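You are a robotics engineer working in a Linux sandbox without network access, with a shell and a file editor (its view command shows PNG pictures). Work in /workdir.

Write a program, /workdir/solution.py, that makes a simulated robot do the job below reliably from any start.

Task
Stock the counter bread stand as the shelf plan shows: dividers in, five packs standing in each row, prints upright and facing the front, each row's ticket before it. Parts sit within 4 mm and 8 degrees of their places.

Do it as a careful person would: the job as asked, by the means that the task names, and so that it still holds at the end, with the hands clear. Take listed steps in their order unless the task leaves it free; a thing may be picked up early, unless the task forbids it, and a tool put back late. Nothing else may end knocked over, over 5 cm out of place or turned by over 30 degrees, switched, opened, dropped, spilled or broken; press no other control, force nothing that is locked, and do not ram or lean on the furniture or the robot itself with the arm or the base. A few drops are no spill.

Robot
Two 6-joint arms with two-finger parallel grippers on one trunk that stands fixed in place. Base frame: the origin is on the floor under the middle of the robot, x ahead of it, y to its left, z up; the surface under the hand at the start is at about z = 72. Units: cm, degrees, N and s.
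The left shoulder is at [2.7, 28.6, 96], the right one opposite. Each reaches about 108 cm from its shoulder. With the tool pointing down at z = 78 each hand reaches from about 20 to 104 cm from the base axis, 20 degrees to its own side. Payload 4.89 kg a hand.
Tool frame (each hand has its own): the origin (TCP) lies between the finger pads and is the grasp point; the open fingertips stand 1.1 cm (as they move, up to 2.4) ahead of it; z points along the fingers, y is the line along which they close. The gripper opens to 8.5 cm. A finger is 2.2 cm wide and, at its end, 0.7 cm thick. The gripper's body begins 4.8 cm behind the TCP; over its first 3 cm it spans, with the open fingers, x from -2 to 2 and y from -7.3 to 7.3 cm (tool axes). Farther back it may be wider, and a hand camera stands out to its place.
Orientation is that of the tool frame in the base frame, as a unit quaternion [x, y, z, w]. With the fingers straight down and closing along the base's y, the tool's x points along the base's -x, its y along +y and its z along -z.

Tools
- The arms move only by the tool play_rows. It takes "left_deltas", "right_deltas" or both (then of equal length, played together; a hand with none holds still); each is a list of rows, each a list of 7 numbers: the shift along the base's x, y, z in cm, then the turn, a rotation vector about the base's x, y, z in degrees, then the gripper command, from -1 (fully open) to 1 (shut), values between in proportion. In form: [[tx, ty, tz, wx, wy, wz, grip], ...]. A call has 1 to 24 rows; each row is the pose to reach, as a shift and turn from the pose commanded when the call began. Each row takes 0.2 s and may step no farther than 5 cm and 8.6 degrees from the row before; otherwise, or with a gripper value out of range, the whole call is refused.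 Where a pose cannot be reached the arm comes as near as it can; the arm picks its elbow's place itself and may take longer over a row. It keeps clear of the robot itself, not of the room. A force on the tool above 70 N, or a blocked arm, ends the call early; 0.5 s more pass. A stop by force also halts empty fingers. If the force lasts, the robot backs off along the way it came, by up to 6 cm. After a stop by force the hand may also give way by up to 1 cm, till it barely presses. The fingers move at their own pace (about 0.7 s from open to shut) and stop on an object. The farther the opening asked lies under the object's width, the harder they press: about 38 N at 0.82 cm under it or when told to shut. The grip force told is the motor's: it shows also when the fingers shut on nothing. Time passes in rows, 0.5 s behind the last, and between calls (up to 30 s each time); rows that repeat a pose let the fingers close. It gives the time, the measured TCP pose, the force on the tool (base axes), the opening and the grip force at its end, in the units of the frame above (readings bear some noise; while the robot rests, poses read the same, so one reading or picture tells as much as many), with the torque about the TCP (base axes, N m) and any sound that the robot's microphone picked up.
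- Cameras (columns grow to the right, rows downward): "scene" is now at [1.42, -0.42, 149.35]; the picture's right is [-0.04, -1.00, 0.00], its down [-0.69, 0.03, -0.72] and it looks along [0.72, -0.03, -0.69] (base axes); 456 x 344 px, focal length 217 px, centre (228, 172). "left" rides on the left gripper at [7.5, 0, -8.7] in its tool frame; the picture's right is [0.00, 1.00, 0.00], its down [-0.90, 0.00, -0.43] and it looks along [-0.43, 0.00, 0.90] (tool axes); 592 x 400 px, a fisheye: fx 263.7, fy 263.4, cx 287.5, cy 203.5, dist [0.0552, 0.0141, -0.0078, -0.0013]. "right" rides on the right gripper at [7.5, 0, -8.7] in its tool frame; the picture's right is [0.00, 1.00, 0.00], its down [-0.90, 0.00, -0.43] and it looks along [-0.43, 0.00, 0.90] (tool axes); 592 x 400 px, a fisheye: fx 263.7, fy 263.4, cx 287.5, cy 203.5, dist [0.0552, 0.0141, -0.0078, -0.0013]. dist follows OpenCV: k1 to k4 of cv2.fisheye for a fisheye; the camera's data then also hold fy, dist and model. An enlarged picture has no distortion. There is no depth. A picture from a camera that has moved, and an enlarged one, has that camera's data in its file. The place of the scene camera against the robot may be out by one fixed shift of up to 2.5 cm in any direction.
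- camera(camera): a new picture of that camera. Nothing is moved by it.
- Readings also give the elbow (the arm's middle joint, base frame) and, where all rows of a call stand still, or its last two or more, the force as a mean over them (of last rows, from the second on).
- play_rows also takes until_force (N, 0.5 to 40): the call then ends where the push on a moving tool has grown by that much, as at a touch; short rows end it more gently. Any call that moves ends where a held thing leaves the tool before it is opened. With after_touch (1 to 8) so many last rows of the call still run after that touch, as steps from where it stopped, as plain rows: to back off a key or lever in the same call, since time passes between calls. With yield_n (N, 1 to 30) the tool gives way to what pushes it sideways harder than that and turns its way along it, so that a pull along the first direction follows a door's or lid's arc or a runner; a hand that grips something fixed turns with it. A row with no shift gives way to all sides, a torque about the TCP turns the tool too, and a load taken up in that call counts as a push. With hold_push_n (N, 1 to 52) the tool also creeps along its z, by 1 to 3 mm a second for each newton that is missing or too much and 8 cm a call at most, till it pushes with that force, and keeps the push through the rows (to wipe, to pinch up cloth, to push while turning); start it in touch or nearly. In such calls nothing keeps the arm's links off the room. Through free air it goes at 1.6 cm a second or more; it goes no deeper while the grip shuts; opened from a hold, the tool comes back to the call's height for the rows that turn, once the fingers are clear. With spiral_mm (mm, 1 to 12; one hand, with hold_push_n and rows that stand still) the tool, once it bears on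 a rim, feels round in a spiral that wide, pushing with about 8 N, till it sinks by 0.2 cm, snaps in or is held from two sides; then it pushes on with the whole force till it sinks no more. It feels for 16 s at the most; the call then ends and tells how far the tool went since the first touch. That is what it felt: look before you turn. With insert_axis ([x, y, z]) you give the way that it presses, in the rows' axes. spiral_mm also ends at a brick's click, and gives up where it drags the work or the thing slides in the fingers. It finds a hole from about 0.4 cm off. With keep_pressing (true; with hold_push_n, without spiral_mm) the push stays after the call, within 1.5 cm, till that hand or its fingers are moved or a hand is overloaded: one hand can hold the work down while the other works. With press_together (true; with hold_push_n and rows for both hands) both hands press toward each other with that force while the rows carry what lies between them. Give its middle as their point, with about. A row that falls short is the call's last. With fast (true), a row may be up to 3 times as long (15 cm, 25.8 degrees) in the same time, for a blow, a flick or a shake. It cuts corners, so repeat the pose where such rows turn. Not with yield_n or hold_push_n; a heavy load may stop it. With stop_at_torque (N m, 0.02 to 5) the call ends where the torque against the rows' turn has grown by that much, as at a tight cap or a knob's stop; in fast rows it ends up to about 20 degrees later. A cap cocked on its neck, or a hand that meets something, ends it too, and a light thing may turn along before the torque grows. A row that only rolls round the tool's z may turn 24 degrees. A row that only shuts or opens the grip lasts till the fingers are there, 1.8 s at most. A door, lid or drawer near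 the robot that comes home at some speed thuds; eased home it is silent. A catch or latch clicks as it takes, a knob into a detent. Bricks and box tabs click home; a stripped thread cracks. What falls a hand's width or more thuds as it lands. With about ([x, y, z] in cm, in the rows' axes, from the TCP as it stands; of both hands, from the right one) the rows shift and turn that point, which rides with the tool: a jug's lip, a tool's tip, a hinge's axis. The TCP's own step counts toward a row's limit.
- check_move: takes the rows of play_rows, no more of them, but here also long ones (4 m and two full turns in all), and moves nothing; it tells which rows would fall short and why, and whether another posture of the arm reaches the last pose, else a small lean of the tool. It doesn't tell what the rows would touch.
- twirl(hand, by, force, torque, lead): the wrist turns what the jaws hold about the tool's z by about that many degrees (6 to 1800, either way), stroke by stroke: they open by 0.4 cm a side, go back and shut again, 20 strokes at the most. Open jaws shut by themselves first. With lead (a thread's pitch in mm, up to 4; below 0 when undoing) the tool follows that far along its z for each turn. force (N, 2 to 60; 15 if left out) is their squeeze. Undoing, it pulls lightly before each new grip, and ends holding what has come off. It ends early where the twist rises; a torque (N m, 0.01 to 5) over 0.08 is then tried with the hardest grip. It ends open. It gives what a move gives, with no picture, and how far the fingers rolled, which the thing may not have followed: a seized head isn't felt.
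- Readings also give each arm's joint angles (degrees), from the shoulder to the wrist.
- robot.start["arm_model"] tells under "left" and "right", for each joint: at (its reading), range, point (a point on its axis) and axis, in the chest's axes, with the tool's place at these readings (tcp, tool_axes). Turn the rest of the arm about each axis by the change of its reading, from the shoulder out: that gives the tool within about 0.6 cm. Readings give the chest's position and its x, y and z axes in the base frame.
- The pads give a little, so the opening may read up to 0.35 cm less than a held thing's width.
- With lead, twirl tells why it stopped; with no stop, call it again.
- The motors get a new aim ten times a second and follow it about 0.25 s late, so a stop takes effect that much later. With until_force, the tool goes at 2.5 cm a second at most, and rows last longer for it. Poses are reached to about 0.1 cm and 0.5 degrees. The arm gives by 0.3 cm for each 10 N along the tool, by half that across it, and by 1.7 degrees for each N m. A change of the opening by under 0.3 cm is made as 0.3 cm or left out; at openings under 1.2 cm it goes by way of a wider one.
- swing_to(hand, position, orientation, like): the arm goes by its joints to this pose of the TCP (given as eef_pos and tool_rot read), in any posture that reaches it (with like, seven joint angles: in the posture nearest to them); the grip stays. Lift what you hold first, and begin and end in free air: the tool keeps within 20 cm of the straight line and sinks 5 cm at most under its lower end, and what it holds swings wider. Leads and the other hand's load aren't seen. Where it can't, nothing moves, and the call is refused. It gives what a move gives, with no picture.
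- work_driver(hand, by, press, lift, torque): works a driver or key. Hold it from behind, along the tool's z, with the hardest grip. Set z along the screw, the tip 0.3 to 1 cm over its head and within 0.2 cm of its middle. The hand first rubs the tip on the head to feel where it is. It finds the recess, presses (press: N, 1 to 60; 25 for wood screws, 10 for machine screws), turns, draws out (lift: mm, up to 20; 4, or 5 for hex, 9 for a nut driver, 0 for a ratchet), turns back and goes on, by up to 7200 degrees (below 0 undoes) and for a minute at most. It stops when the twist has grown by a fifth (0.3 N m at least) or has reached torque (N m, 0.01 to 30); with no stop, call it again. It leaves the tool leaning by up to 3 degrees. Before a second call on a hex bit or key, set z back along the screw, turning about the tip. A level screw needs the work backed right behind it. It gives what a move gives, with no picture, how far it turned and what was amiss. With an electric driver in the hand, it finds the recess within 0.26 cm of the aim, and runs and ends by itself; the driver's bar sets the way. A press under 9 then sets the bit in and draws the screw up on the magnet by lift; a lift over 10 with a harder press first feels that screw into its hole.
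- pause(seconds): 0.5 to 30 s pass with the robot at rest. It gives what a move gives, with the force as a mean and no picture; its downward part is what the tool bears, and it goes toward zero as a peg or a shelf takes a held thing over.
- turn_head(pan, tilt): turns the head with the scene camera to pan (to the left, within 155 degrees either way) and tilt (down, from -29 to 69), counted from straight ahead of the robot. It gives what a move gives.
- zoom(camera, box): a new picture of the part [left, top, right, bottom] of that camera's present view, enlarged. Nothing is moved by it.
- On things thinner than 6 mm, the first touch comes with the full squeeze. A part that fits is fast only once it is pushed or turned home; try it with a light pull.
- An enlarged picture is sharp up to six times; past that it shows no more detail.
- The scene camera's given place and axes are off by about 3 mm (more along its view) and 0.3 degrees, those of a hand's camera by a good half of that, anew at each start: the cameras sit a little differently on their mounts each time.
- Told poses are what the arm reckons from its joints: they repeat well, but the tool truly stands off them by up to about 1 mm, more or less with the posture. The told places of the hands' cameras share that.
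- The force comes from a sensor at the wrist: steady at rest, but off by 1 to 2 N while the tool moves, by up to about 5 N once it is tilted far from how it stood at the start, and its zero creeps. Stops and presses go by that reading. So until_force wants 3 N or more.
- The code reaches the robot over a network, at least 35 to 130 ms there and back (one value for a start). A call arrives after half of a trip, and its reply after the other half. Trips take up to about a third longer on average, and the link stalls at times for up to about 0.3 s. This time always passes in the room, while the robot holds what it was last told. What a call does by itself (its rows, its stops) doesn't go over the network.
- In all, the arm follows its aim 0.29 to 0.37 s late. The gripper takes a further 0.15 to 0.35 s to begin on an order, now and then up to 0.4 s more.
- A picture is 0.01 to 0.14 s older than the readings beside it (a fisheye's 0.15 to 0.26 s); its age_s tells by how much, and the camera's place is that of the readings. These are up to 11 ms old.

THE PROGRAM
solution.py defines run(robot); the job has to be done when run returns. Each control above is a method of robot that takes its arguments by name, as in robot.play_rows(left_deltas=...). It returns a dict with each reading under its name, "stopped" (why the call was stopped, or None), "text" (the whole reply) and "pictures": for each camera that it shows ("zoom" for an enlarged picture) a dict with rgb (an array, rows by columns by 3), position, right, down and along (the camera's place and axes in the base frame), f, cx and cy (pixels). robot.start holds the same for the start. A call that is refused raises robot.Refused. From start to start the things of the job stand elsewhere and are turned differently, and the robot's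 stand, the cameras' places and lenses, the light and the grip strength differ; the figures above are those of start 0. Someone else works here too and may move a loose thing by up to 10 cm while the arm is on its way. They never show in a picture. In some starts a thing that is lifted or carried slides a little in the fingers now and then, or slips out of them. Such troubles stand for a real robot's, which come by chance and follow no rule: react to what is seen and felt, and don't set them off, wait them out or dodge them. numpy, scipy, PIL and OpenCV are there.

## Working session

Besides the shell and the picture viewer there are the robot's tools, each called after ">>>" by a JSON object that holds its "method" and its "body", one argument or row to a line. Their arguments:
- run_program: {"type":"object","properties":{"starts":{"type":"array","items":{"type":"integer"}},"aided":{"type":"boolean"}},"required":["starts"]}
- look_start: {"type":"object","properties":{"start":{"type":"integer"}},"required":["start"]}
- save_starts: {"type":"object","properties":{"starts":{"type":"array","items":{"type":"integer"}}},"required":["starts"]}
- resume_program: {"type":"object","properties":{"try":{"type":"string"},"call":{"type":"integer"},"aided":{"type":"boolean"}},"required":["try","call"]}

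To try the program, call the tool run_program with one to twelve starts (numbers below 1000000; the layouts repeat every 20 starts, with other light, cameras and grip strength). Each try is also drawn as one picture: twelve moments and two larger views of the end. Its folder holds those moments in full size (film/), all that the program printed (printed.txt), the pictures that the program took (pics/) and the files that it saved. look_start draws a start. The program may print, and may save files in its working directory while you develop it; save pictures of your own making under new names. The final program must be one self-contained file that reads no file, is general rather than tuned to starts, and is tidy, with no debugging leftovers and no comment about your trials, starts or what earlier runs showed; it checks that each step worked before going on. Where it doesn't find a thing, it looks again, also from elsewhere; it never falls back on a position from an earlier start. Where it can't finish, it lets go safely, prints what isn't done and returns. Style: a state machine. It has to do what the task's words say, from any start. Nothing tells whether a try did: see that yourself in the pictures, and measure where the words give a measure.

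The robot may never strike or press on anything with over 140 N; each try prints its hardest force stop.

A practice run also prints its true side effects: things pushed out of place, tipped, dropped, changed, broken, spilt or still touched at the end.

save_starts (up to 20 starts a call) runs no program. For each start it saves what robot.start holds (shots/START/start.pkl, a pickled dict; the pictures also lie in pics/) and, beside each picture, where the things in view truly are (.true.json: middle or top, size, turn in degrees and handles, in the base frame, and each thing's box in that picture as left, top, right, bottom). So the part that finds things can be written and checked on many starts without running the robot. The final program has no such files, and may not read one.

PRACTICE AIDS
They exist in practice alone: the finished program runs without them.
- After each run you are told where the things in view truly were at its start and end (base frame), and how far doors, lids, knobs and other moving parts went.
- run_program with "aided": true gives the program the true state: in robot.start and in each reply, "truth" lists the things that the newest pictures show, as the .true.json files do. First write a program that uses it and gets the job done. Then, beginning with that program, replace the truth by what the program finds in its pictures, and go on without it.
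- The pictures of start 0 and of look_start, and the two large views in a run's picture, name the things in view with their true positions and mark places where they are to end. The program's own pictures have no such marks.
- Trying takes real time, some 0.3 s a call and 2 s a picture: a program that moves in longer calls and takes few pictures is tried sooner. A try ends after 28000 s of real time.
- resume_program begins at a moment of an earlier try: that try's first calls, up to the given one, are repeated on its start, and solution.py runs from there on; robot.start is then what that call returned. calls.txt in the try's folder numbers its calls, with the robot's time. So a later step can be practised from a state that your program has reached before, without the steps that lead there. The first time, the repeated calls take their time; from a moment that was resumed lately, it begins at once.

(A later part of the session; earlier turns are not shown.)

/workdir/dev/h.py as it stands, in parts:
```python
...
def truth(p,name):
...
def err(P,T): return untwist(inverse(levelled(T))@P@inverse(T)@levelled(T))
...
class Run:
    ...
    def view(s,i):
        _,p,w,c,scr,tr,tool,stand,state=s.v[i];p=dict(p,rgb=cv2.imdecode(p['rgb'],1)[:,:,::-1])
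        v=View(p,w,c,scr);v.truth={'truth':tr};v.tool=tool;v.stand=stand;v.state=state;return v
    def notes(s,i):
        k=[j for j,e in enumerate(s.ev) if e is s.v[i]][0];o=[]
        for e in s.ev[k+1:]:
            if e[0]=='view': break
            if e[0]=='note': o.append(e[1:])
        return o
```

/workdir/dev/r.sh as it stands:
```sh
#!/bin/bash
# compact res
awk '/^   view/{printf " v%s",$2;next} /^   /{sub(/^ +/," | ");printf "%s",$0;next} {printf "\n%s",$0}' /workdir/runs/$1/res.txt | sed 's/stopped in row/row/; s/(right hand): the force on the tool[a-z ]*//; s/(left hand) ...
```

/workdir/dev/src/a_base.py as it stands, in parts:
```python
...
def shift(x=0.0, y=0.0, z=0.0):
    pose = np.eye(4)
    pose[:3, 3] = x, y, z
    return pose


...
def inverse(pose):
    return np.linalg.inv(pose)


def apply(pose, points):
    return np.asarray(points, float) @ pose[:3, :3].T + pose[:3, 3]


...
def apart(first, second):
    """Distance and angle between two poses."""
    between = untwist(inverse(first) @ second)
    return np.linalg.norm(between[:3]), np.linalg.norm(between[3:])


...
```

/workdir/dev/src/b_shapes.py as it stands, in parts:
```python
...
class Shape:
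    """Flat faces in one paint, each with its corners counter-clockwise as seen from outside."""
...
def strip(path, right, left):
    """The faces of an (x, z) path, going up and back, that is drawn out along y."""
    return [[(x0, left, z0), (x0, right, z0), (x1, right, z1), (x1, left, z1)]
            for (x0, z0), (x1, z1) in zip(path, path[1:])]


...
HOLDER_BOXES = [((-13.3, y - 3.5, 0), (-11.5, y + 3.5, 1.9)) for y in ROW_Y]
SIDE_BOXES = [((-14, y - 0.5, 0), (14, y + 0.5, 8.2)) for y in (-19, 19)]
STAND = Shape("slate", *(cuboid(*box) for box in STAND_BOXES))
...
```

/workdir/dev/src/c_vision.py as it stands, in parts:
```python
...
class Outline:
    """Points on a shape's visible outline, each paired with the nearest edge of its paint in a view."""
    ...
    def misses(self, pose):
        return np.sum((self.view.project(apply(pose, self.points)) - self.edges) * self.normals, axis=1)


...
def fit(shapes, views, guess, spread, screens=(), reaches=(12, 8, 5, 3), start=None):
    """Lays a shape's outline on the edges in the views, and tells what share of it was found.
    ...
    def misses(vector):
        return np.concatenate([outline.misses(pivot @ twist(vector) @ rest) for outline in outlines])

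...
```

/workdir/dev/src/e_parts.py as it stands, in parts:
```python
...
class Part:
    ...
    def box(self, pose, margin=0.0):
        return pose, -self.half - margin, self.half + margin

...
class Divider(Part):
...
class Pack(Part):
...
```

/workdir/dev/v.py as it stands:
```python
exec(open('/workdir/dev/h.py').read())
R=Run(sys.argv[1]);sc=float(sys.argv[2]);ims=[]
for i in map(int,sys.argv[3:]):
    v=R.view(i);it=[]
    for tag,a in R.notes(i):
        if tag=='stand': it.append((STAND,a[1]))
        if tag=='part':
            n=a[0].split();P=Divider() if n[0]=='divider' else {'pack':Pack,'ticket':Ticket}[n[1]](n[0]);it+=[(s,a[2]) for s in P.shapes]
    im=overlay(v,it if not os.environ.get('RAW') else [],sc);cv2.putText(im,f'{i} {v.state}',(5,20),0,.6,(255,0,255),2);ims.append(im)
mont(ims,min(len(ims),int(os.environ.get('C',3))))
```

```bash
cd /workdir/dev && cat > p.py <<'E'
# per-pack table: align err | standing | leaned
import re,sys,glob
import numpy as np
for d in sorted(glob.glob(f'/workdir/runs/{sys.argv[1]}')):
    print('==',d[14:],end='');st=None
    for l in open(d+'/res.txt'):
        if l[0]!=' ':
            w=l.split();st=w[0]
            if st=='align' and w[2]=='pack': print('\n',w[1][0]+w[3],end=' ')
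        m=re.match(r' +part \w+ pack (\S+) at \[(.*?)\] roll,lean \[(.*?)\] yaw (\S+) (?:err \[(.*?)\] dyaw (\S+) truetilt (\S+))?',l)
        if m and st in('align','verify'):
            at=np.array(m[2].split(),float);rl=np.array(m[3].split(),float);e=' '.join('%5.2f'%float(x) for x in m[5].split()[:3 if st=='align' else 1]) if m[5] else ' '*(17 if st=='align' else 5)
            t='%3d'%(90-int(m[7])) if m[5] else '   '
            print('|',m[1].ljust(4),*(['X%5.2f Y%6.2f'%tuple(at[:2])] if st=='verify' else []),'e',e,'L%5.1f/%s'%(rl[1],t),end=' ')
    print()
E
python p.py '015_start[18]*'
```

```text
== 015_start1
 g2 | 0.54 e  0.10  0.18 -0.11 L  2.5/  4 | 0.76 X 7.68 Y 12.51 e  0.05 L -1.6/ -1 | 0.88 X 8.63 Y 12.60 e  0.00 L 17.4/ 18 
 g3 | 0.8  e  0.04  0.07  0.00 L  5.7/  6 | 0.81 X-6.66 Y -0.06 e  0.06 L -0.6/ -1 
 g3 | 0.81 e  0.08 -0.11 -0.16 L -0.4/ -1 | 0.81 X 4.16 Y 12.71 e  0.08 L -1.1/ -1 | 0.83 X 5.05 Y 12.72 e  0.07 L 15.2/ 15 
 g4 | 0.89 e  0.10 -0.11 -0.28 L  5.0/  4 | 0.87 X 0.46 Y 12.63 e  0.10 L -0.7/ -1 | 0.9  X 1.34 Y 12.55 e -0.02 L 15.8/ 16 
 g5 | 0.81 e  0.03 -0.03 -0.15 L  5.1/  5 | 0.79 X-3.12 Y 12.68 e  0.07 L -0.6/ -1 | 0.88 X-2.21 Y 12.68 e -0.01 L 16.0/ 16 
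 g6 | 0.77 e  0.13 -0.03 -0.13 L  6.3/  7 | 0.79 X-6.78 Y 12.55 e  0.02 L -0.6/ -1 | 0.79 X-5.86 Y 12.56 e -0.06 L 16.7/ 16 
 p7 | 0.84 e  0.05 -0.11 -0.12 L  4.9/  5 | 0.79 X 7.78 Y-12.53 e  0.08 L -0.2/ -1 | 0.82 X 8.59 Y-12.54 e -0.01 L 15.6/ 15 
 p8 | 0.78 e                   L  4.2/    | 0.76 X-6.64 Y -0.02 e       L  0.3/    
 p8 | 0.81 e                   L  0.5/    | 0.79 X 4.24 Y-12.58 e       L -0.1/    | 0.83 X 5.08 Y-12.60 e       L 15.6/    
 p9 | 0.76 e                   L  5.6/    | 0.77 X-6.61 Y -0.07 e       L  0.2/    
 p9 | 0.73 e                   L  1.9/    | 0.79 X 0.57 Y-12.53 e       L -0.2/    | 0.82 X 1.43 Y-12.53 e       L 16.4/    
 p10 | 0.56 e                   L  4.2/    | 0.78 X-3.21 Y-12.72 e       L -0.5/    | 0.8  X-2.32 Y-12.66 e       L 16.8/    
 p11 | 0.63 e                   L  5.3/    | 0.81 X-6.87 Y-12.65 e       L -0.3/    | 0.8  X-5.96 Y-12.59 e       L 17.7/    
 b12 | 0.8  e  0.13 -0.12 -0.50 L  3.0/  3 | 0.81 X 7.70 Y -0.19 e  0.11 L -1.0/ -1 | 0.77 X 8.65 Y -0.22 e  0.06 L 17.5/ 17 
 b13 | 0.55 e  0.18  0.13 -0.01 L  3.5/  7 | 0.73 X 3.89 Y -0.08 e  0.09 L -2.3/ -1 | 0.78 X 4.87 Y  0.06 e -0.03 L 19.1/ 19 
 b14 | 0.68 e  0.16  0.09 -0.04 L 10.8/ 15 | 0.76 X 0.18 Y -0.12 e  0.06 L -1.4/ -1 | 0.82 X 1.28 Y  0.02 e -0.04 L 20.3/ 20 
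 b15 | 0.64 e  0.09 -0.05 -0.09 L  6.2/  9 | 0.72 X-3.21 Y  0.01 e  0.14 L -1.7/ -1 | 0.75 X-2.35 Y  0.06 e -0.00 L 14.3/ 15 
== 015_start12
 g2 | 0.77 e  0.10  0.13 -0.05 L  3.5/  5 | 0.77 X 7.62 Y 12.59 e  0.00 L -0.7/ -1 | 0.84 X 8.67 Y 12.63 e -0.05 L 19.9/ 20 
 g3 | 0.75 e  0.16  0.07 -0.11 L  4.7/  7 | 0.75 X 3.88 Y 12.65 e  0.01 L -0.7/ -1 | 0.86 X 4.97 Y 12.72 e -0.10 L 19.1/ 19 
 g4 | 0.84 e  0.06 -0.09 -0.11 L  5.2/  5 | 0.8  X 0.44 Y 12.73 e  0.03 L -0.6/ -1 | 0.88 X 1.38 Y 12.76 e -0.04 L 15.6/ 15 
 g5 | 0.71 e  0.18  0.14  0.07 L  5.5/  9 | 0.75 X-3.44 Y 12.50 e  0.03 L -0.6/ -1 | 0.86 X-2.31 Y 12.56 e -0.04 L 19.5/ 19 
 g6 | 0.74 e  0.14  0.03 -0.11 L  9.6/ 12 | 0.81 X-6.99 Y 12.62 e -0.03 L -1.0/ -1 | 0.82 X-5.95 Y 12.70 e -0.08 L 18.7/ 18 
 p7 | 0.61 e  0.05  0.20 -0.21 L  2.4/  4 | 0.72 X 7.61 Y-12.61 e  0.01 L -0.5/ -1 | 0.8  X 8.54 Y-12.52 e -0.06 L 17.8/ 17 
 p8 | 0.75 e                   L -1.9/    | 0.84 X 4.12 Y-12.57 e       L -0.6/    | 0.81 X 4.98 Y-12.52 e       L 17.6/    
 p9 | 0.79 e                   L  3.4/    | 0.8  X 0.39 Y-12.57 e       L -0.3/    | 0.86 X 1.32 Y-12.55 e       L 17.4/    
 p10 | 0.78 e                   L  2.1/    | 0.85 X-3.17 Y-12.52 e       L -0.7/    | 0.84 X-2.28 Y-12.50 e       L 17.4/    
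 p11 | 0.77 e                   L  5.1/    | 0.8  X-6.88 Y-12.64 e       L -0.4/    | 0.82 X-5.89 Y-12.61 e       L 19.4/    
 b12 | 0.7  e  0.13  0.08 -0.09 L  1.6/  4 | 0.81 X 7.67 Y  0.02 e  0.05 L -1.5/ -1 | 0.82 X 8.67 Y  0.10 e -0.05 L 20.5/ 20 
 b13 | 0.72 e  0.10  0.02 -0.14 L  2.3/  5 | 0.78 X 3.97 Y  0.02 e  0.09 L -1.4/ -1 | 0.82 X 4.96 Y  0.10 e -0.12 L 18.6/ 19 
 b14 | 0.7  e  0.09  0.05 -0.09 L  2.7/  6 | 0.79 X 0.24 Y -0.05 e  0.09 L -1.5/ -1 | 0.82 X 1.30 Y  0.04 e -0.05 L 19.8/ 20 
 b15 | 0.71 e  0.09  0.09 -0.14 L  1.4/  3 | 0.82 X-3.25 Y -0.02 e  0.05 L -1.5/ -1 | 0.79 X-2.33 Y  0.02 e -0.03 L 17.0/ 17 
 b16 | 0.62 e  0.11  0.12 -0.07 L  6.7/ 11 | 0.72 X-6.95 Y  0.00 e -0.01 L -1.0/ -1 | 0.8  X-5.94 Y  0.06 e -0.10 L 19.0/ 19 
== 015_start8
 g2 | 0.76 e  0.04 -0.03 -0.20 L  4.2/  5 | 0.74 X 7.62 Y 12.61 e  0.04 L -0.7/ -1 | 0.83 X 8.66 Y 12.66 e -0.03 L 18.6/ 19 
 g3 | 0.74 e  0.15 -0.00 -0.10 L  3.0/  6 | 0.78 X 3.95 Y 12.57 e  0.08 L -0.8/ -1 | 0.88 X 5.00 Y 12.61 e -0.07 L 19.4/ 19 
 g4 | 0.73 e  0.13  0.05 -0.10 L  7.2/  9 | 0.78 X 0.21 Y 12.62 e -0.01 L -0.7/ -1 | 0.89 X 1.35 Y 12.68 e -0.08 L 19.8/ 20 
 g5 | 0.71 e  0.14 -0.06 -0.21 L  8.5/ 11 | 0.78 X-3.37 Y 12.68 e -0.02 L -0.9/ -1 | 0.88 X-2.26 Y 12.76 e -0.02 L 19.4/ 19 
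 g6 | 0.77 e  0.15  0.16 -0.01 L  9.8/ 14 | 0.8  X-6.93 Y 12.53 e -0.05 L -1.2/ -1 | 0.82 X-5.84 Y 12.56 e -0.06 L 19.8/ 19 
 p7 | 0.71 e  0.10  0.08 -0.05 L  0.7/  2 | 0.84 X 7.66 Y-12.65 e  0.03 L -0.1/ -1 | 0.82 X 8.75 Y-12.50 e -0.19 L 23.8/ 23 
 p8 | 0.84 e                   L  0.9/    | 0.83 X 4.01 Y-12.65 e       L -0.2/    | 0.82 X 4.91 Y-12.63 e       L 17.8/    
 p9 | 0.76 e                   L  5.4/    | 0.83 X 0.46 Y-12.60 e       L -0.1/    | 0.76 X 1.29 Y-12.60 e       L 15.7/    
 p10 | 0.72 e                   L  4.6/    | 0.8  X-3.28 Y-12.65 e       L -0.0/    | 0.81 X-2.33 Y-12.62 e       L 18.4/    
 p11 | 0.71 e                   L  3.2/    | 0.77 X-6.84 Y-12.58 e       L -0.1/    | 0.78 X-5.93 Y-12.54 e       L 18.7/    
 b12 | 0.67 e  0.15  0.02 -0.19 L 10.1/ 14 | 0.67 X 7.43 Y  0.03 e  0.12 L -3.0/ -1 | 0.79 X 8.47 Y  0.20 e -0.14 L 26.7/ 27 
 b13 | 0.67 e  0.14 -0.04 -0.22 L  9.9/ 14 | 0.69 X 3.84 Y  0.03 e  0.07 L -2.3/ -1 | 0.79 X 4.84 Y  0.08 e -0.04 L 18.8/ 19 
 b14 | 0.71 e  0.09  0.09 -0.08 L  0.4/  2 | 0.78 X 0.41 Y  0.04 e  0.10 L -1.7/ -1 | 0.75 X 1.25 Y  0.07 e -0.07 L 14.6/ 15 
 b15 | 0.62 e  0.04  0.04 -0.14 L  2.4/  3 | 0.81 X-3.19 Y -0.03 e  0.05 L -1.4/ -1 | 0.75 X-2.32 Y  0.00 e -0.08 L 15.9/ 16 
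 b16 | 0.65 e  0.08 -0.01 -0.18 L  4.9/  8 | 0.73 X-7.04 Y -0.04 e  0.04 L -1.3/ -1 | 0.78 X-6.04 Y  0.04 e -0.06 L 18.2/ 18 
```

```bash
cd /workdir/dev && python v.py 015_start12 1 77 78 79 && cp /tmp/m.png /tmp/m1.png; for s in 8 12 1; do ./r.sh 015_start$s | grep '^align.*pack' | sed 's/align \(.\)[a-z]* pack \([0-9]*\).* v\([0-9]*\) | stand \([^|]*\)|.*/\1\2 v\3 \4/' | tr '\n' ' '; echo; done
```

```text
g2 v13 0.94 [-0.12 -0.1 -0.05 0.02]  g3 v17 0.89 [-0.08 -0.15 -0.03 0.14]  g4 v21 0.82 [-0.02 -0.13 -0.03 0.2 ]  g5 v25 0.83 [-0.05 -0.1 -0.05 0.21]  g6 v29 0.88 [-0.12 -0.11 -0.06 0.26]  p7 v34 0.96 [-0.29 -0.08 0. 0.04]  p8 v38 0.87 [ 0.02 -0.1 -0.01 0.07]  p9 v42 0.92 [ 0.04 -0.11 0.01 0.13]  p10 v46 0.88 [ 0.01 -0.13 -0. 0.11]  p11 v50 0.96 [ 0.02 -0.13 0. 0.01]  b12 v59 0.88 [-0.11 -0.11 -0.06 0.04]  b13 v63 0.9 [-0.07 -0.16 -0.04 0.07]  b14 v67 0.89 [-0.02 -0.16 -0.03 0.04]  b15 v71 0.92 [-0.07 -0.16 -0.03 0.03]  b16 v75 0.94 [-0.04 -0.17 -0.01 0.01]  
g2 v14 0.92 [-0.12 -0.06 -0.05 0. ]  g3 v18 0.9 [-0.07 -0.04 -0.07 -0.01]  g4 v22 0.9 [-0.07 -0.09 -0.02 -0.25]  g5 v26 0.86 [-0.04 -0.11 -0.04 -0.04]  g6 v30 0.89 [-0.06 -0.09 -0.09 -0.12]  p7 v35 0.91 [ 0.01 -0.05 -0.04 -0.05]  p8 v39 0.85 [-0.05 -0.06 -0.06 0.02]  p9 v43 0.91 [ 0.03 -0.06 -0. 0.01]  p10 v47 0.95 [ 0.04 -0.04 -0. 0.01]  p11 v51 0.95 [ 0.01 -0.04 -0.01 0.01]  b12 v56 0.83 [-0.12 -0.04 -0.06 -0.01]  b13 v60 0.89 [-0.08 -0.03 -0.06 -0.01]  b14 v64 0.93 [-0.06 -0.03 -0.03 -0.02]  b15 v68 0.88 [ 0. -0.05 -0.02 0.03]  b16 v72 0.95 [-0.06 -0.04 -0.03 -0.02]  
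g2 v13 0.68 [-0.01 -0.16 -0. 0.09]  g3 v17 0.88 [ 0.12 -0.13 0.03 0.04]  g3 v20 0.89 [ 0.06 -0.1 -0.01 0.17]  g4 v28 0.89 [ 0.24 -0.08 0.02 0.41]  g5 v39 0.92 [ 0.11 -0.12 0.03 0.06]  g6 v43 0.89 [ 0.11 -0.14 0.03 0.04]  p7 v48 0.77 [ 0.11 -0.09 0.02 -0.04]  p8 v52 0.87 [ 0.21 -0.1 0.04 0.14]  p8 v55 0.9 [ 0.08 -0.06 0. 0.02]  p9 v59 0.88 [ 0.2 -0.09 0.03 0.22]  p9 v62 0.92 [ 0.09 -0.09 -0. 0.06]  p10 v66 0.85 [ 0.19 -0.11 0.03 0.22]  p11 v70 0.85 [ 0.2 -0.11 0.04 0.22]  b12 v75 0.88 [ 0.02 -0.09 -0.02 -0.04]  b13 v79 0.64 [ 0.1 -0.09 0. 0.18]  b14 v83 0.92 [ 0.08 -0.1 0.02 0.28]  b15 v87 0.94 [ 0.15 -0.09 0.04 0.27]  
```

View /tmp/m1.png

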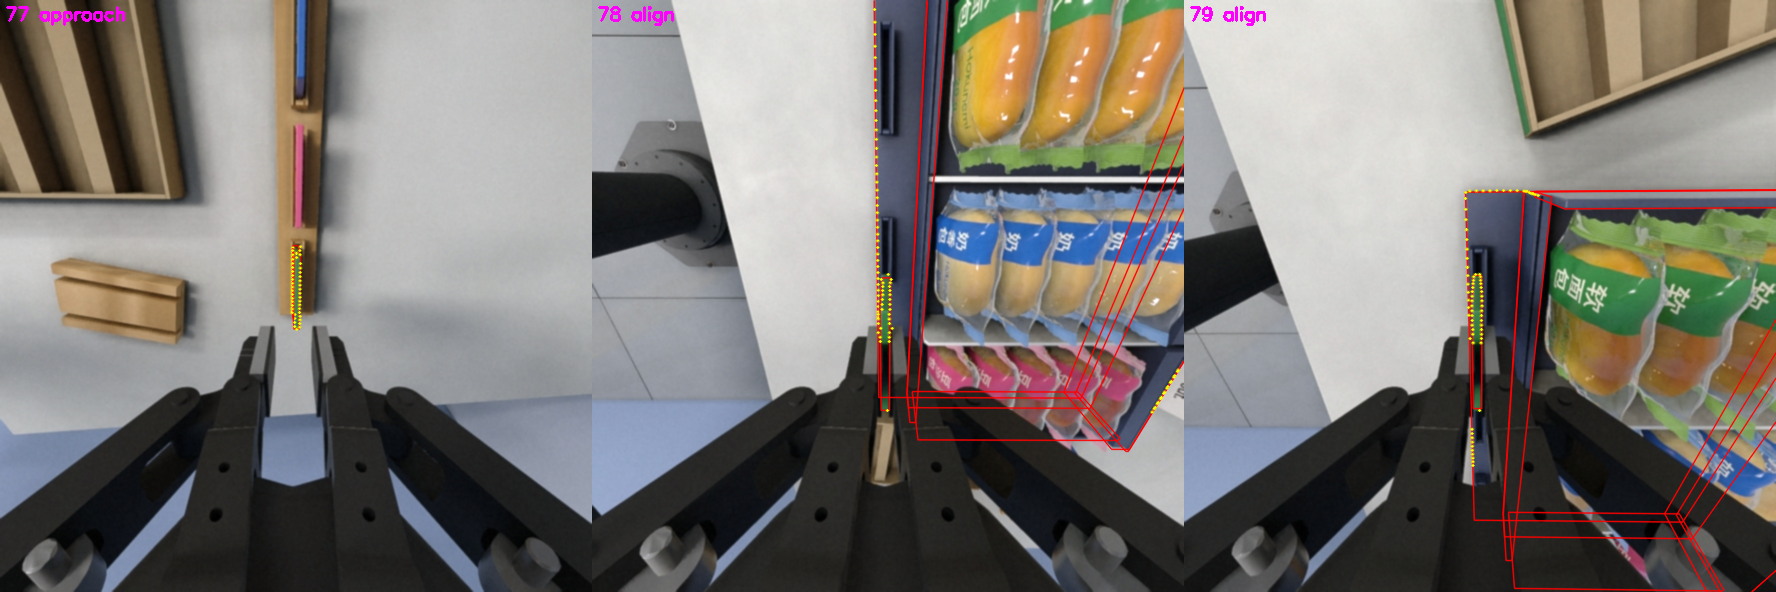

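```bash
cd /workdir/dev && cat > t11.py <<'E'
exec(open('/workdir/dev/h.py').read())
# residual per stand edge vs eye position, at truth pose
rows=[]
for r in ('015_start8','015_start12','015_start1'):
    R=Run(r)
    for i,e in enumerate(R.v):
        if e[8] not in('align','verify'): continue
        v=R.view(i);T=truth(v.truth,'stand')
        if not T: continue
        S=T[0];eye=apply(inverse(S),v.eye)
        scr=[(S,*b) for b in HOLDER_BOXES+SIDE_BOXES]+([(v.tool,(-6.5,-2.2,-1),(6.5,2.2,7))] if e[8]=='align' else [])+[Pack('green').box(P,0.3) for P in truth(v.truth,'pack')]
        o=Outline(STAND,S,v,6,scr);m=o.misses(S);sl=(o.misses(S@shift(x=.01))-m)/.01
        out=[]
        for sel in (o.points[:,0]<-13,o.points[:,0]>13):
            d=-m[sel]/sl[sel];out+=[sel.sum(),*np.percentile(d,[25,50,75])] if sel.sum()>4 else [0,np.nan,np.nan,np.nan]
        rows.append([int(r[9:]),i,*eye,*out])
A=np.array(rows);pickle.dump(A,open('/tmp/A.pkl','wb'))
for s in (8,12,1):
  for lo,hi in ((6,12),(2,6),(-1,2),(-5,-1),(-9,-5),(-15,-9)):
    B=A[(A[:,0]==s)&(A[:,2]>lo)&(A[:,2]<=hi)]
    if len(B): print(s,lo,len(B),np.nanmean(B[:,5:],0),np.nanstd(B[:,[7,11]],0))
E
python -W ignore t11.py; cat > t12.py <<'E'
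exec(open('/workdir/dev/h.py').read())
D=Divider()
for r in sorted(glob.glob('/workdir/runs/01[235]_start*')):
    R=Run(os.path.basename(r));prev=None
    for i,e in enumerate(R.v):
        if e[8]=='align' and R.v[i-1][8]!='align' and R.notes(i)[-1][1][0]=='divider':
            v=R.view(i);G=v.tool@inverse(D.grips[0].pose);T=min(truth(v.truth,'divider'),key=lambda t:apart(t,G)[0]);o=[]
            for w in (0.15,0.16):
                f=fit([Shape("white edge", strip([(-10.8, 2.5), (10.8, 2.5)], -w, w))],[v],G,[.15,.05,1,0,.3,.4],reaches=(24,12,6,4));o+=[err(f.pose,T)[[0,2]],round(f.share,2)]
            print(r[14:],i,err(G,T)[[0,2]],*o)
E
python t12.py
```

```text
8 6 8 [ 6.75  0.02  0.02  0.03 26.   -0.14 -0.13 -0.11] [0.02 0.02]
8 2 10 [11.6   0.03  0.03  0.04 46.5  -0.08 -0.08 -0.06] [0.04 0.04]
8 -1 9 [13.44  0.    0.02  0.03 43.   -0.09 -0.08 -0.07] [0.02 0.04]
8 -5 9 [12.78 -0.01  0.    0.01 41.67 -0.11 -0.1  -0.09] [0.02 0.04]
8 -9 13 [14.85 -0.    0.02  0.03 24.31 -0.11 -0.09 -0.08] [0.07 0.08]
8 -15 2 [ 4.   -0.08 -0.07 -0.07  8.   -0.09 -0.08 -0.08] [0. 0.]
12 6 9 [ 7.22  0.07  0.09  0.09 35.56 -0.14 -0.12 -0.09] [0.02 0.02]
12 2 9 [10.89  0.04  0.06  0.08 48.89 -0.13 -0.1  -0.08] [0.02 0.02]
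12 -1 9 [12.78  0.    0.02  0.03 41.78 -0.11 -0.09 -0.07] [0.02 0.03]
12 -5 9 [13.89 -0.01  0.    0.02 40.11 -0.12 -0.09 -0.01] [0.02 0.06]
12 -9 13 [14.69 -0.03 -0.03 -0.01 25.62 -0.16 -0.15 -0.13] [0.04 0.04]
12 -15 4 [ 2.   -0.07 -0.06 -0.05  4.   -0.29 -0.28 -0.28] [0. 0.]
1 6 9 [12.22  0.04  0.05  0.07 43.89  0.05  0.08  0.11] [0.05 0.07]
1 2 9 [ 9.56  0.06  0.09  0.09 16.    0.04  0.05  0.06] [0.01 0.06]
1 -1 8 [10.62  0.03  0.05  0.07 26.62  0.1   0.15  0.18] [0.04 0.06]
1 -5 10 [ 9.8  -0.01  0.02  0.06 52.9   0.16  0.18  0.19] [0.03 0.06]
1 -9 16 [10.62  0.01  0.02  0.04 39.19  0.21  0.22  0.28] [0.02 0.07]Traceback (most recent call last):
  File "/workdir/dev/t12.py", line 6, in <module>
    if e[8]=='align' and R.v[i-1][8]!='align' and R.notes(i)[-1][1][0]=='divider':
                                                  ^^^^^^^^^^^^^^^^^^^^^^^^^^^^^^^
ValueError: The truth value of an array with more than one element is ambiguous. Use a.any() or a.all()
```

```bash
cd /workdir/dev; cat b.sh; cat src/a_base.py src/b_shapes.py src/c_vision.py
```

```text
#!/bin/bash
cd /workdir/dev
if [ "$1" = final ]; then cat src/*.py | grep -v '^ *note(' > ../solution.py; else cat src/*.py z_log.py "$@" > ../solution.py; fi
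python -m pyflakes ../solution.py 2>/dev/null; python -c "import ast;ast.parse(open('/workdir/solution.py').read())"; wc -l ../solution.py
"""Stocks the counter bread stand: dividers, then packs, then tickets.

Lengths are in cm and angles in degrees; a pose is a 4 x 4 matrix in the base frame.
The axes of the stand and of every part: x to its back, y to its left, z to its top.
"""
import collections
import itertools

import cv2
import numpy as np
from scipy import ndimage
from scipy.spatial.transform import Rotation

TABLE_Z = 72.0
UP = np.array([0.0, 0.0, 1.0])


# ---------------------------------------------------------------- poses

def shift(x=0.0, y=0.0, z=0.0):
    pose = np.eye(4)
    pose[:3, 3] = x, y, z
    return pose


def twist(vector):
    """The pose made of a shift (first three numbers) and a rotation vector (last three)."""
    pose = shift(*vector[:3])
    pose[:3, :3] = cv2.Rodrigues(np.radians(np.asarray(vector[3:], float)))[0]
    return pose


def untwist(pose):
    return np.concatenate([pose[:3, 3], Rotation.from_matrix(pose[:3, :3]).as_rotvec(degrees=True)])


def turn(x=0.0, y=0.0, z=0.0):
    return twist([0, 0, 0, x, y, z])


def frame(x_axis, z_axis, origin=(0, 0, 0)):
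    """The pose with this z axis, and with its x axis as near to the given one as can be."""
    z_axis = unit(z_axis)
    y_axis = unit(np.cross(z_axis, x_axis))
    pose = shift(*origin)
    pose[:3, :3] = np.column_stack([np.cross(y_axis, z_axis), y_axis, z_axis])
    return pose


def unit(vector):
    vector = np.asarray(vector, float)
    return vector / np.maximum(np.linalg.norm(vector, axis=-1, keepdims=True), 1e-9)


def inverse(pose):
    return np.linalg.inv(pose)


def apply(pose, points):
    return np.asarray(points, float) @ pose[:3, :3].T + pose[:3, 3]


def heading(pose):
    """The turn about the vertical, taken from the pose's y axis."""
    return np.degrees(np.arctan2(-pose[0, 1], pose[1, 1]))


def levelled(pose):
    return shift(*pose[:3, 3]) @ turn(z=heading(pose))


def apart(first, second):
    """Distance and angle between two poses."""
    between = untwist(inverse(first) @ second)
    return np.linalg.norm(between[:3]), np.linalg.norm(between[3:])


def near(first, second, distance, angle):
    return bool(np.all(np.array(apart(first, second)) < (distance, angle)))


# ---------------------------------------------------------------- what the things look like

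def tint(paint, colour):
    """How much each pixel of a white-balanced picture looks like the paint: about 1 on it, under 0.5 off it."""
    if isinstance(paint, tuple):
        return np.max([tint(each, colour) for each in paint], axis=0)
    red, green, blue = cv2.split(colour)
    level = colour.max(2) + 0.25
    if paint == "green":
        amount = np.minimum(green - red, 2 * (green - blue)) / level / 0.40
    elif paint == "blue":
        amount = np.min([blue - red, 2 * (blue - green), 3 * (green - red)], axis=0) / level / 0.46 - 0.35
    elif paint == "pink":
        amount = np.minimum(red - green, 3 * (blue - green)) / level / 0.46
    elif paint == "yellow":
        amount = np.minimum(red - blue, green - blue - 4 * (red - green)) / level / 0.5
    elif paint == "wood":
        amount = np.min([red - blue, 3 * (red - green), 3 * (green - blue)], axis=0) / level / 0.36
    elif paint == "slate":
        amount = 2 * np.log((blue + 0.05) / (red + 0.05)) - np.log(red + 0.3)
    elif paint == "dark":
        return -1.3 * np.log(red + 0.1)
    else:
        width = {"white edge": 13, "white face": 121}[paint]
        amount = cv2.morphologyEx(colour.min(2), cv2.MORPH_TOPHAT, np.ones((width, width), np.uint8)) / 0.1
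        amount = np.minimum(amount, 3 - 25 * np.ptp(colour, axis=2) / level)
    return np.clip(amount, -0.2, 1.1)


class Shape:
    """Flat faces in one paint, each with its corners counter-clockwise as seen from outside."""

    def __init__(self, paint, *face_lists):
        self.paint = paint
        self.faces = [np.array(face, float) for faces in face_lists for face in faces]
        self.middles = np.array([face.mean(0) for face in self.faces])
        self.normals = unit([np.cross(face, np.roll(face, -1, 0)).sum(0) for face in self.faces])
        self.starts = np.concatenate(self.faces)
        self.ends = np.concatenate([np.roll(face, -1, 0) for face in self.faces])
        self.owners = np.repeat(np.arange(len(self.faces)), [len(face) for face in self.faces])
        edges = list(zip(map(tuple, self.starts.round(3)), map(tuple, self.ends.round(3))))
        owner_of = dict(zip(edges, self.owners))
        self.neighbours = np.array([owner_of.get((end, start), -1) for start, end in edges])

    def facing(self, eye):
        return np.sum(self.normals * (eye - self.middles), axis=1) > 0

    def contour(self, eye):
        """Starts and ends of the edges that have a visible face on one side only."""
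        facing = np.append(self.facing(eye), False)
        chosen = facing[self.owners] & ~facing[self.neighbours]
        return self.starts[chosen], self.ends[chosen]


def prism(section, right, left):
    """The faces of a convex (x, z) section that is drawn out along y."""
    near, far = (np.array([(x, y, z) for x, z in section], float) for y in (right, left))
    middle = (near.mean(0) + far.mean(0)) / 2
    faces = [near, far] + [np.array([near[i - 1], near[i], far[i], far[i - 1]]) for i in range(len(near))]
    return [face if np.cross(face[1] - face[0], face[2] - face[1]) @ (face[0] - middle) > 0 else face[::-1]
            for face in faces]


def strip(path, right, left):
    """The faces of an (x, z) path, going up and back, that is drawn out along y."""
    return [[(x0, left, z0), (x0, right, z0), (x1, right, z1), (x1, left, z1)]
            for (x0, z0), (x1, z1) in zip(path, path[1:])]


def cuboid(low, high):
    return prism([(low[0], low[2]), (high[0], low[2]), (high[0], high[2]), (low[0], high[2])], low[1], high[1])


def plate(right, left, bottom, top, x=0.0):
    """One upright face that looks to the front."""
    return strip([(x, bottom), (x, top)], right, left)


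def band():
    """The printed band round the front half of a pack."""
    angles = np.radians(np.linspace(-90, 90, 11))
    out, up = np.abs(np.cos(angles)) ** 0.76, np.sign(angles) * np.abs(np.sin(angles)) ** 0.76
    rings = [np.column_stack([-0.07 - depth * out, y + 0.06 * out, height * up])
             for y, depth, height in ((1.0, 1.59, 2.95), (2.35, 1.56, 3.24), (3.76, 1.3, 3.32))]
    return [[left[i], right[i], right[i + 1], left[i + 1]] for right, left in zip(rings, rings[1:]) for i in range(10)]


COLOURS = ("green", "blue", "pink")
ROW_Y = (12.6, 0.0, -12.6)
SLOT_Y = (6.3, -6.3)
STAND_BOXES = [
    ((-13.05, -19.05, 0), (13.02, 19.05, 0.75)),
    ((-9.35, -19.05, 0), (13.02, 19.05, 2.4)),
    ((-9.35, -19.05, 0), (-8.68, 19.05, 4.55)),
    ((-8.65, 18.75, 0), (13.02, 19.07, 6.75)),
    ((-8.65, -19.07, 0), (13.02, -18.75, 6.75)),
    ((11.16, -18.75, 0), (13.02, 18.75, 8.0)),
    ((12.75, -19.07, 0), (13.02, 19.07, 8.0)),
]
HOLDER_BOXES = [((-13.3, y - 3.5, 0), (-11.5, y + 3.5, 1.9)) for y in ROW_Y]
SIDE_BOXES = [((-14, y - 0.5, 0), (14, y + 0.5, 8.2)) for y in (-19, 19)]
STAND = Shape("slate", *(cuboid(*box) for box in STAND_BOXES))
SLOTS = Shape("dark", *(strip(path, y - 0.24, y + 0.24) for y in SLOT_Y
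                        for path in ([(9.69, 2.4), (11.16, 8.0), (12.75, 8.0)], [(-9.2, 4.5), (-8.68, 4.5)])))
PLAN_LEAN = turn(y=29.5)
PLAN_BOX = ((-1.2, -22.2, -1), (15.0, 22.2, 31.5))
PLAN_COLUMNS = (15.4, 7.1, -1.2)
PLAN = [Shape("yellow", *(plate(y - 2.08, y + 2.08, 4.03, 5.93) for y in PLAN_COLUMNS)),
        Shape("slate", plate(-5.5, 19.7, 3.15, 25.05))]
PAD = [(-1.1, -2.65), (1.1, -2.65), (1.1, 0.9), (0.9, 1.1), (-0.9, 1.1), (-1.1, 0.9)]
OPEN_PADS = Shape("dark", prism(PAD, 4.26, 4.96), prism(PAD, -4.96, -4.26))
FINGER_BACKS = [(np.eye(4), low, high) for low, high in (
    ((-3, 4.85, -5), (3, 9, 0.85)), ((-3, -9, -5), (3, -4.85, 0.85)), ((-1.3, -9, -2.7), (0, 9, -2.3)))]


# ---------------------------------------------------------------- finding shapes in pictures

class View:
    """An undistorted picture, its camera's pose, and the boxes (pose, low, high) that hide things in it."""

    def __init__(self, picture, white, correction, screens=()):
        self.pose = frame(picture["right"], picture["along"], picture["position"]) @ correction
        self.focal, self.centre = picture["f"], np.array([picture["cx"], picture["cy"]]) - 0.5
        self.colour = cv2.GaussianBlur((picture["rgb"] / white).astype(np.float32), (0, 0), 0.8)
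        self.size = np.array(self.colour.shape[1::-1])
        self.screens = list(screens)
        self.tints, self.masks = {}, {}

    @property
    def eye(self):
        return self.pose[:3, 3]

    def project(self, points):
        local = (np.asarray(points) - self.eye) @ self.pose[:3, :3]
        return self.focal * local[..., :2] / np.maximum(local[..., 2:], 1.0) + self.centre

    def onto(self, pixels, height):
        """Where the rays through the pixels meet a level plane."""
        rays = (np.asarray(pixels) - self.centre) / self.focal @ self.pose[:3, :2].T + self.pose[:3, 2]
        return self.eye + rays * (height - self.eye[2]) / np.minimum(rays[..., 2:], -1e-3)

    def shows(self, points, screens=()):
        pixels = self.project(points)
        shown = np.all((pixels > 3) & (pixels < self.size - 4), axis=1) & ((points - self.eye) @ self.pose[:3, 2] > 1)
        for pose, low, high in [*self.screens, *screens]:
            eye = apply(inverse(pose), self.eye)
            shares = (np.array([low, high]) - eye)[:, None] / (apply(inverse(pose), points) - eye + 1e-9)
            entry, leave = shares.min(0).max(1), shares.max(0).min(1)
            shown &= (entry > np.minimum(leave, 1)) | (leave < 0)
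        return shown

    def tint(self, paint):
        if paint not in self.tints:
            self.tints[paint] = tint(paint, self.colour)
        return self.tints[paint]

    def mask(self, paint):
        if paint not in self.masks:
            self.masks[paint] = np.clip(5 * self.tint(paint) - 2.5, 0, 1)
        return self.masks[paint]

    def painted(self, paint, points):
        """The share of the points that look painted."""
        return float(sample(self.mask(paint), self.project(points)[None]).mean())

    def draw(self, shape, pose):
        """The shape as a small black and white picture, and the pixel at its top left."""
        pixels = np.clip(self.project(apply(pose, shape.starts)), -self.size, 2 * self.size)
        corner = np.clip(pixels.min(0), 0, self.size).astype(int) - 6
        canvas = np.zeros((np.clip(pixels.max(0), 0, self.size).astype(int) + 7 - corner)[::-1], np.uint8)
        for index in np.flatnonzero(shape.facing(apply(inverse(pose), self.eye))):
            cv2.fillConvexPoly(canvas, (16 * (pixels[shape.owners == index] - corner)).astype(np.int32), 1, shift=4)
        return canvas, corner

    def spots(self, paint, height, cell):
        """Places on the counter, one to a cell of that size, where the paint shows at that height."""
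        points = self.onto(np.argwhere(self.mask(paint)[::2, ::2] > 0.5)[:, ::-1] * 2, height)
        points = points[on_counter(points)]
        points = points[self.shows(points)]
        _, cells, counts = np.unique(np.round(points[:, :2] / cell), axis=0, return_inverse=True, return_counts=True)
        return [points[cells.ravel() == index].mean(0) for index in np.argsort(-counts) if counts[index] >= 5]


def on_counter(points):
    return (np.abs(points[..., 0] - 80) < 42) & (np.abs(points[..., 1]) < 80)


def sample(image, pixels):
    return cv2.remap(image, pixels.astype(np.float32), None, cv2.INTER_LINEAR, borderMode=cv2.BORDER_REPLICATE)


class Outline:
    """Points on a shape's visible outline, each paired with the nearest edge of its paint in a view."""

    def __init__(self, shape, pose, view, reach, screens=()):
        starts, ends = shape.contour(apply(inverse(pose), view.eye))
        runs = view.project(apply(pose, ends)) - view.project(apply(pose, starts))
        counts = np.clip(np.round(np.linalg.norm(runs, axis=1) / 4), 1, 60).astype(int)
        edge = np.repeat(np.arange(len(counts)), counts)
        shares = (np.arange(len(edge)) - (np.cumsum(counts) - counts)[edge] + 0.5) / counts[edge]
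        points = starts[edge] + shares[:, None] * (ends - starts)[edge]
        normals = unit(runs[edge, ::-1] * [-1, 1])
        pixels = view.project(apply(pose, points))
        canvas, corner = view.draw(shape, pose)
        beside = np.clip(np.round(pixels + 2.2 * normals - corner), 0, np.array(canvas.shape[::-1]) - 1).astype(int)
        kept = view.shows(apply(pose, points), screens) & (canvas[beside[:, 1], beside[:, 0]] == 0)
        self.view, self.count = view, int(kept.sum())
        points, pixels, normals = points[kept], pixels[kept], normals[kept]
        offsets = self.edge_offsets(shape.paint, pixels, normals, reach) if self.count else np.zeros(0)
        found = np.isfinite(offsets)
        self.points, self.normals = points[found], normals[found]
        self.edges = pixels[found] + offsets[found, None] * self.normals

    def edge_offsets(self, paint, pixels, normals, reach):
        """How far out the paint ends at each pixel, or NaN."""
        steps = np.arange(-reach - 2, reach + 3)
        lines = pixels[:, None] + steps[:, None] * normals[:, None]
        colour, painted = sample(self.view.colour, lines), sample(self.view.tint(paint), lines)
        contrast = np.linalg.norm(colour[:, 2:] - colour[:, :-2], axis=2)
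        drop = painted[:, :-4] - painted[:, 4:]
        before, peak, after = contrast[:, :-2], contrast[:, 1:-1], contrast[:, 2:]
        merit = np.where((drop > 0.3) & (peak >= before) & (peak > after) & (peak > 0.03),
                         drop * np.sqrt(peak) / (1 + (steps[2:-2] / reach) ** 2), 0)
        best = np.arange(len(merit)), merit.argmax(1)
        between = 0.5 * (before - after)[best] / np.minimum((before - 2 * peak + after)[best], -1e-6)
        return np.where(merit[best] > 0, steps[2:-2][best[1]] + between, np.nan)

    def misses(self, pose):
        return np.sum((self.view.project(apply(pose, self.points)) - self.edges) * self.normals, axis=1)


Fit = collections.namedtuple("Fit", "pose share")


def fit(shapes, views, guess, spread, screens=(), reaches=(12, 8, 5, 3), start=None):
    """Lays a shape's outline on the edges in the views, and tells what share of it was found.

    spread says how far the guess may be off along and about its levelled axes."""
    pivot = levelled(guess)
    rest, spread = inverse(pivot) @ guess, np.maximum(spread, 1e-3)
    offset = np.zeros(6) if start is None else untwist(inverse(pivot) @ start @ inverse(rest))

    def misses(vector):
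        return np.concatenate([outline.misses(pivot @ twist(vector) @ rest) for outline in outlines])

    for reach in reaches:
        outlines = [Outline(shape, pivot @ twist(offset) @ rest, view, reach, screens)
                    for shape in shapes for view in views]
        for _ in range(3):
            miss = misses(offset)
            slopes = np.column_stack([(misses(offset + 0.01 * axis) - miss) / 0.01 for axis in np.eye(6)])
            weighted = slopes.T / ((reach / 3) ** 2 + miss ** 2) / 4
            offset -= np.linalg.solve(weighted @ slopes + np.diag(spread ** -2), weighted @ miss + offset / spread ** 2)
    found = np.sum(1 / (1 + (1.5 * misses(offset) / reaches[-1]) ** 4))
    return Fit(pivot @ twist(offset) @ rest, found / (sum(outline.count for outline in outlines) + 3))


def slide(shape, view, guess, radius):
    """Shifts a guess sideways, by up to the radius, to where the shape best covers its paint."""
    drawn, corner = view.draw(shape, guess)
    if drawn.sum() < 12:
        return Fit(guess, 0.0)
    rim = cv2.dilate(drawn, np.ones((9, 9), np.uint8)) - drawn
    stencil = (drawn / drawn.sum() - 0.7 * rim / max(rim.sum(), 1)).astype(np.float32)
    middle = apply(guess, shape.middles.mean(0))
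    reach = int(radius * view.focal / np.linalg.norm(middle - view.eye)) + 1
    area = cv2.warpAffine(view.mask(shape.paint), np.column_stack([np.eye(2), reach - corner]),
                          (drawn.shape[1] + 2 * reach, drawn.shape[0] + 2 * reach), flags=cv2.INTER_NEAREST)
    _, cover, _, where = cv2.minMaxLoc(cv2.matchTemplate(area, stencil, cv2.TM_CCORR))
    moved = view.onto(view.project(middle) + where - reach, middle[2])
    return Fit(shift(*(moved - middle)) @ guess, cover)


def search(shapes, view, guesses, radius, spread, tries=12):
    """Fits the shapes from the most promising guesses; the best fit comes first."""
    chosen = []
    for pose, cover in sorted((slide(shapes[0], view, guess, radius) for guess in guesses), key=lambda f: -f.share):
        if cover > 0.25 and len(chosen) < tries and not any(near(pose, other, 1.0, 5) for other in chosen):
            chosen.append(pose)
    return sorted((fit(shapes, [view], pose, spread) for pose in chosen), key=lambda found: -found.share)


def headed_all_ways(spots, posture, step):
    """Guesses that put the origin of a posture at each spot."""
    return [shift(*spot) @ turn(z=angle) @ posture for spot in spots for angle in range(0, 360, step)]
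```

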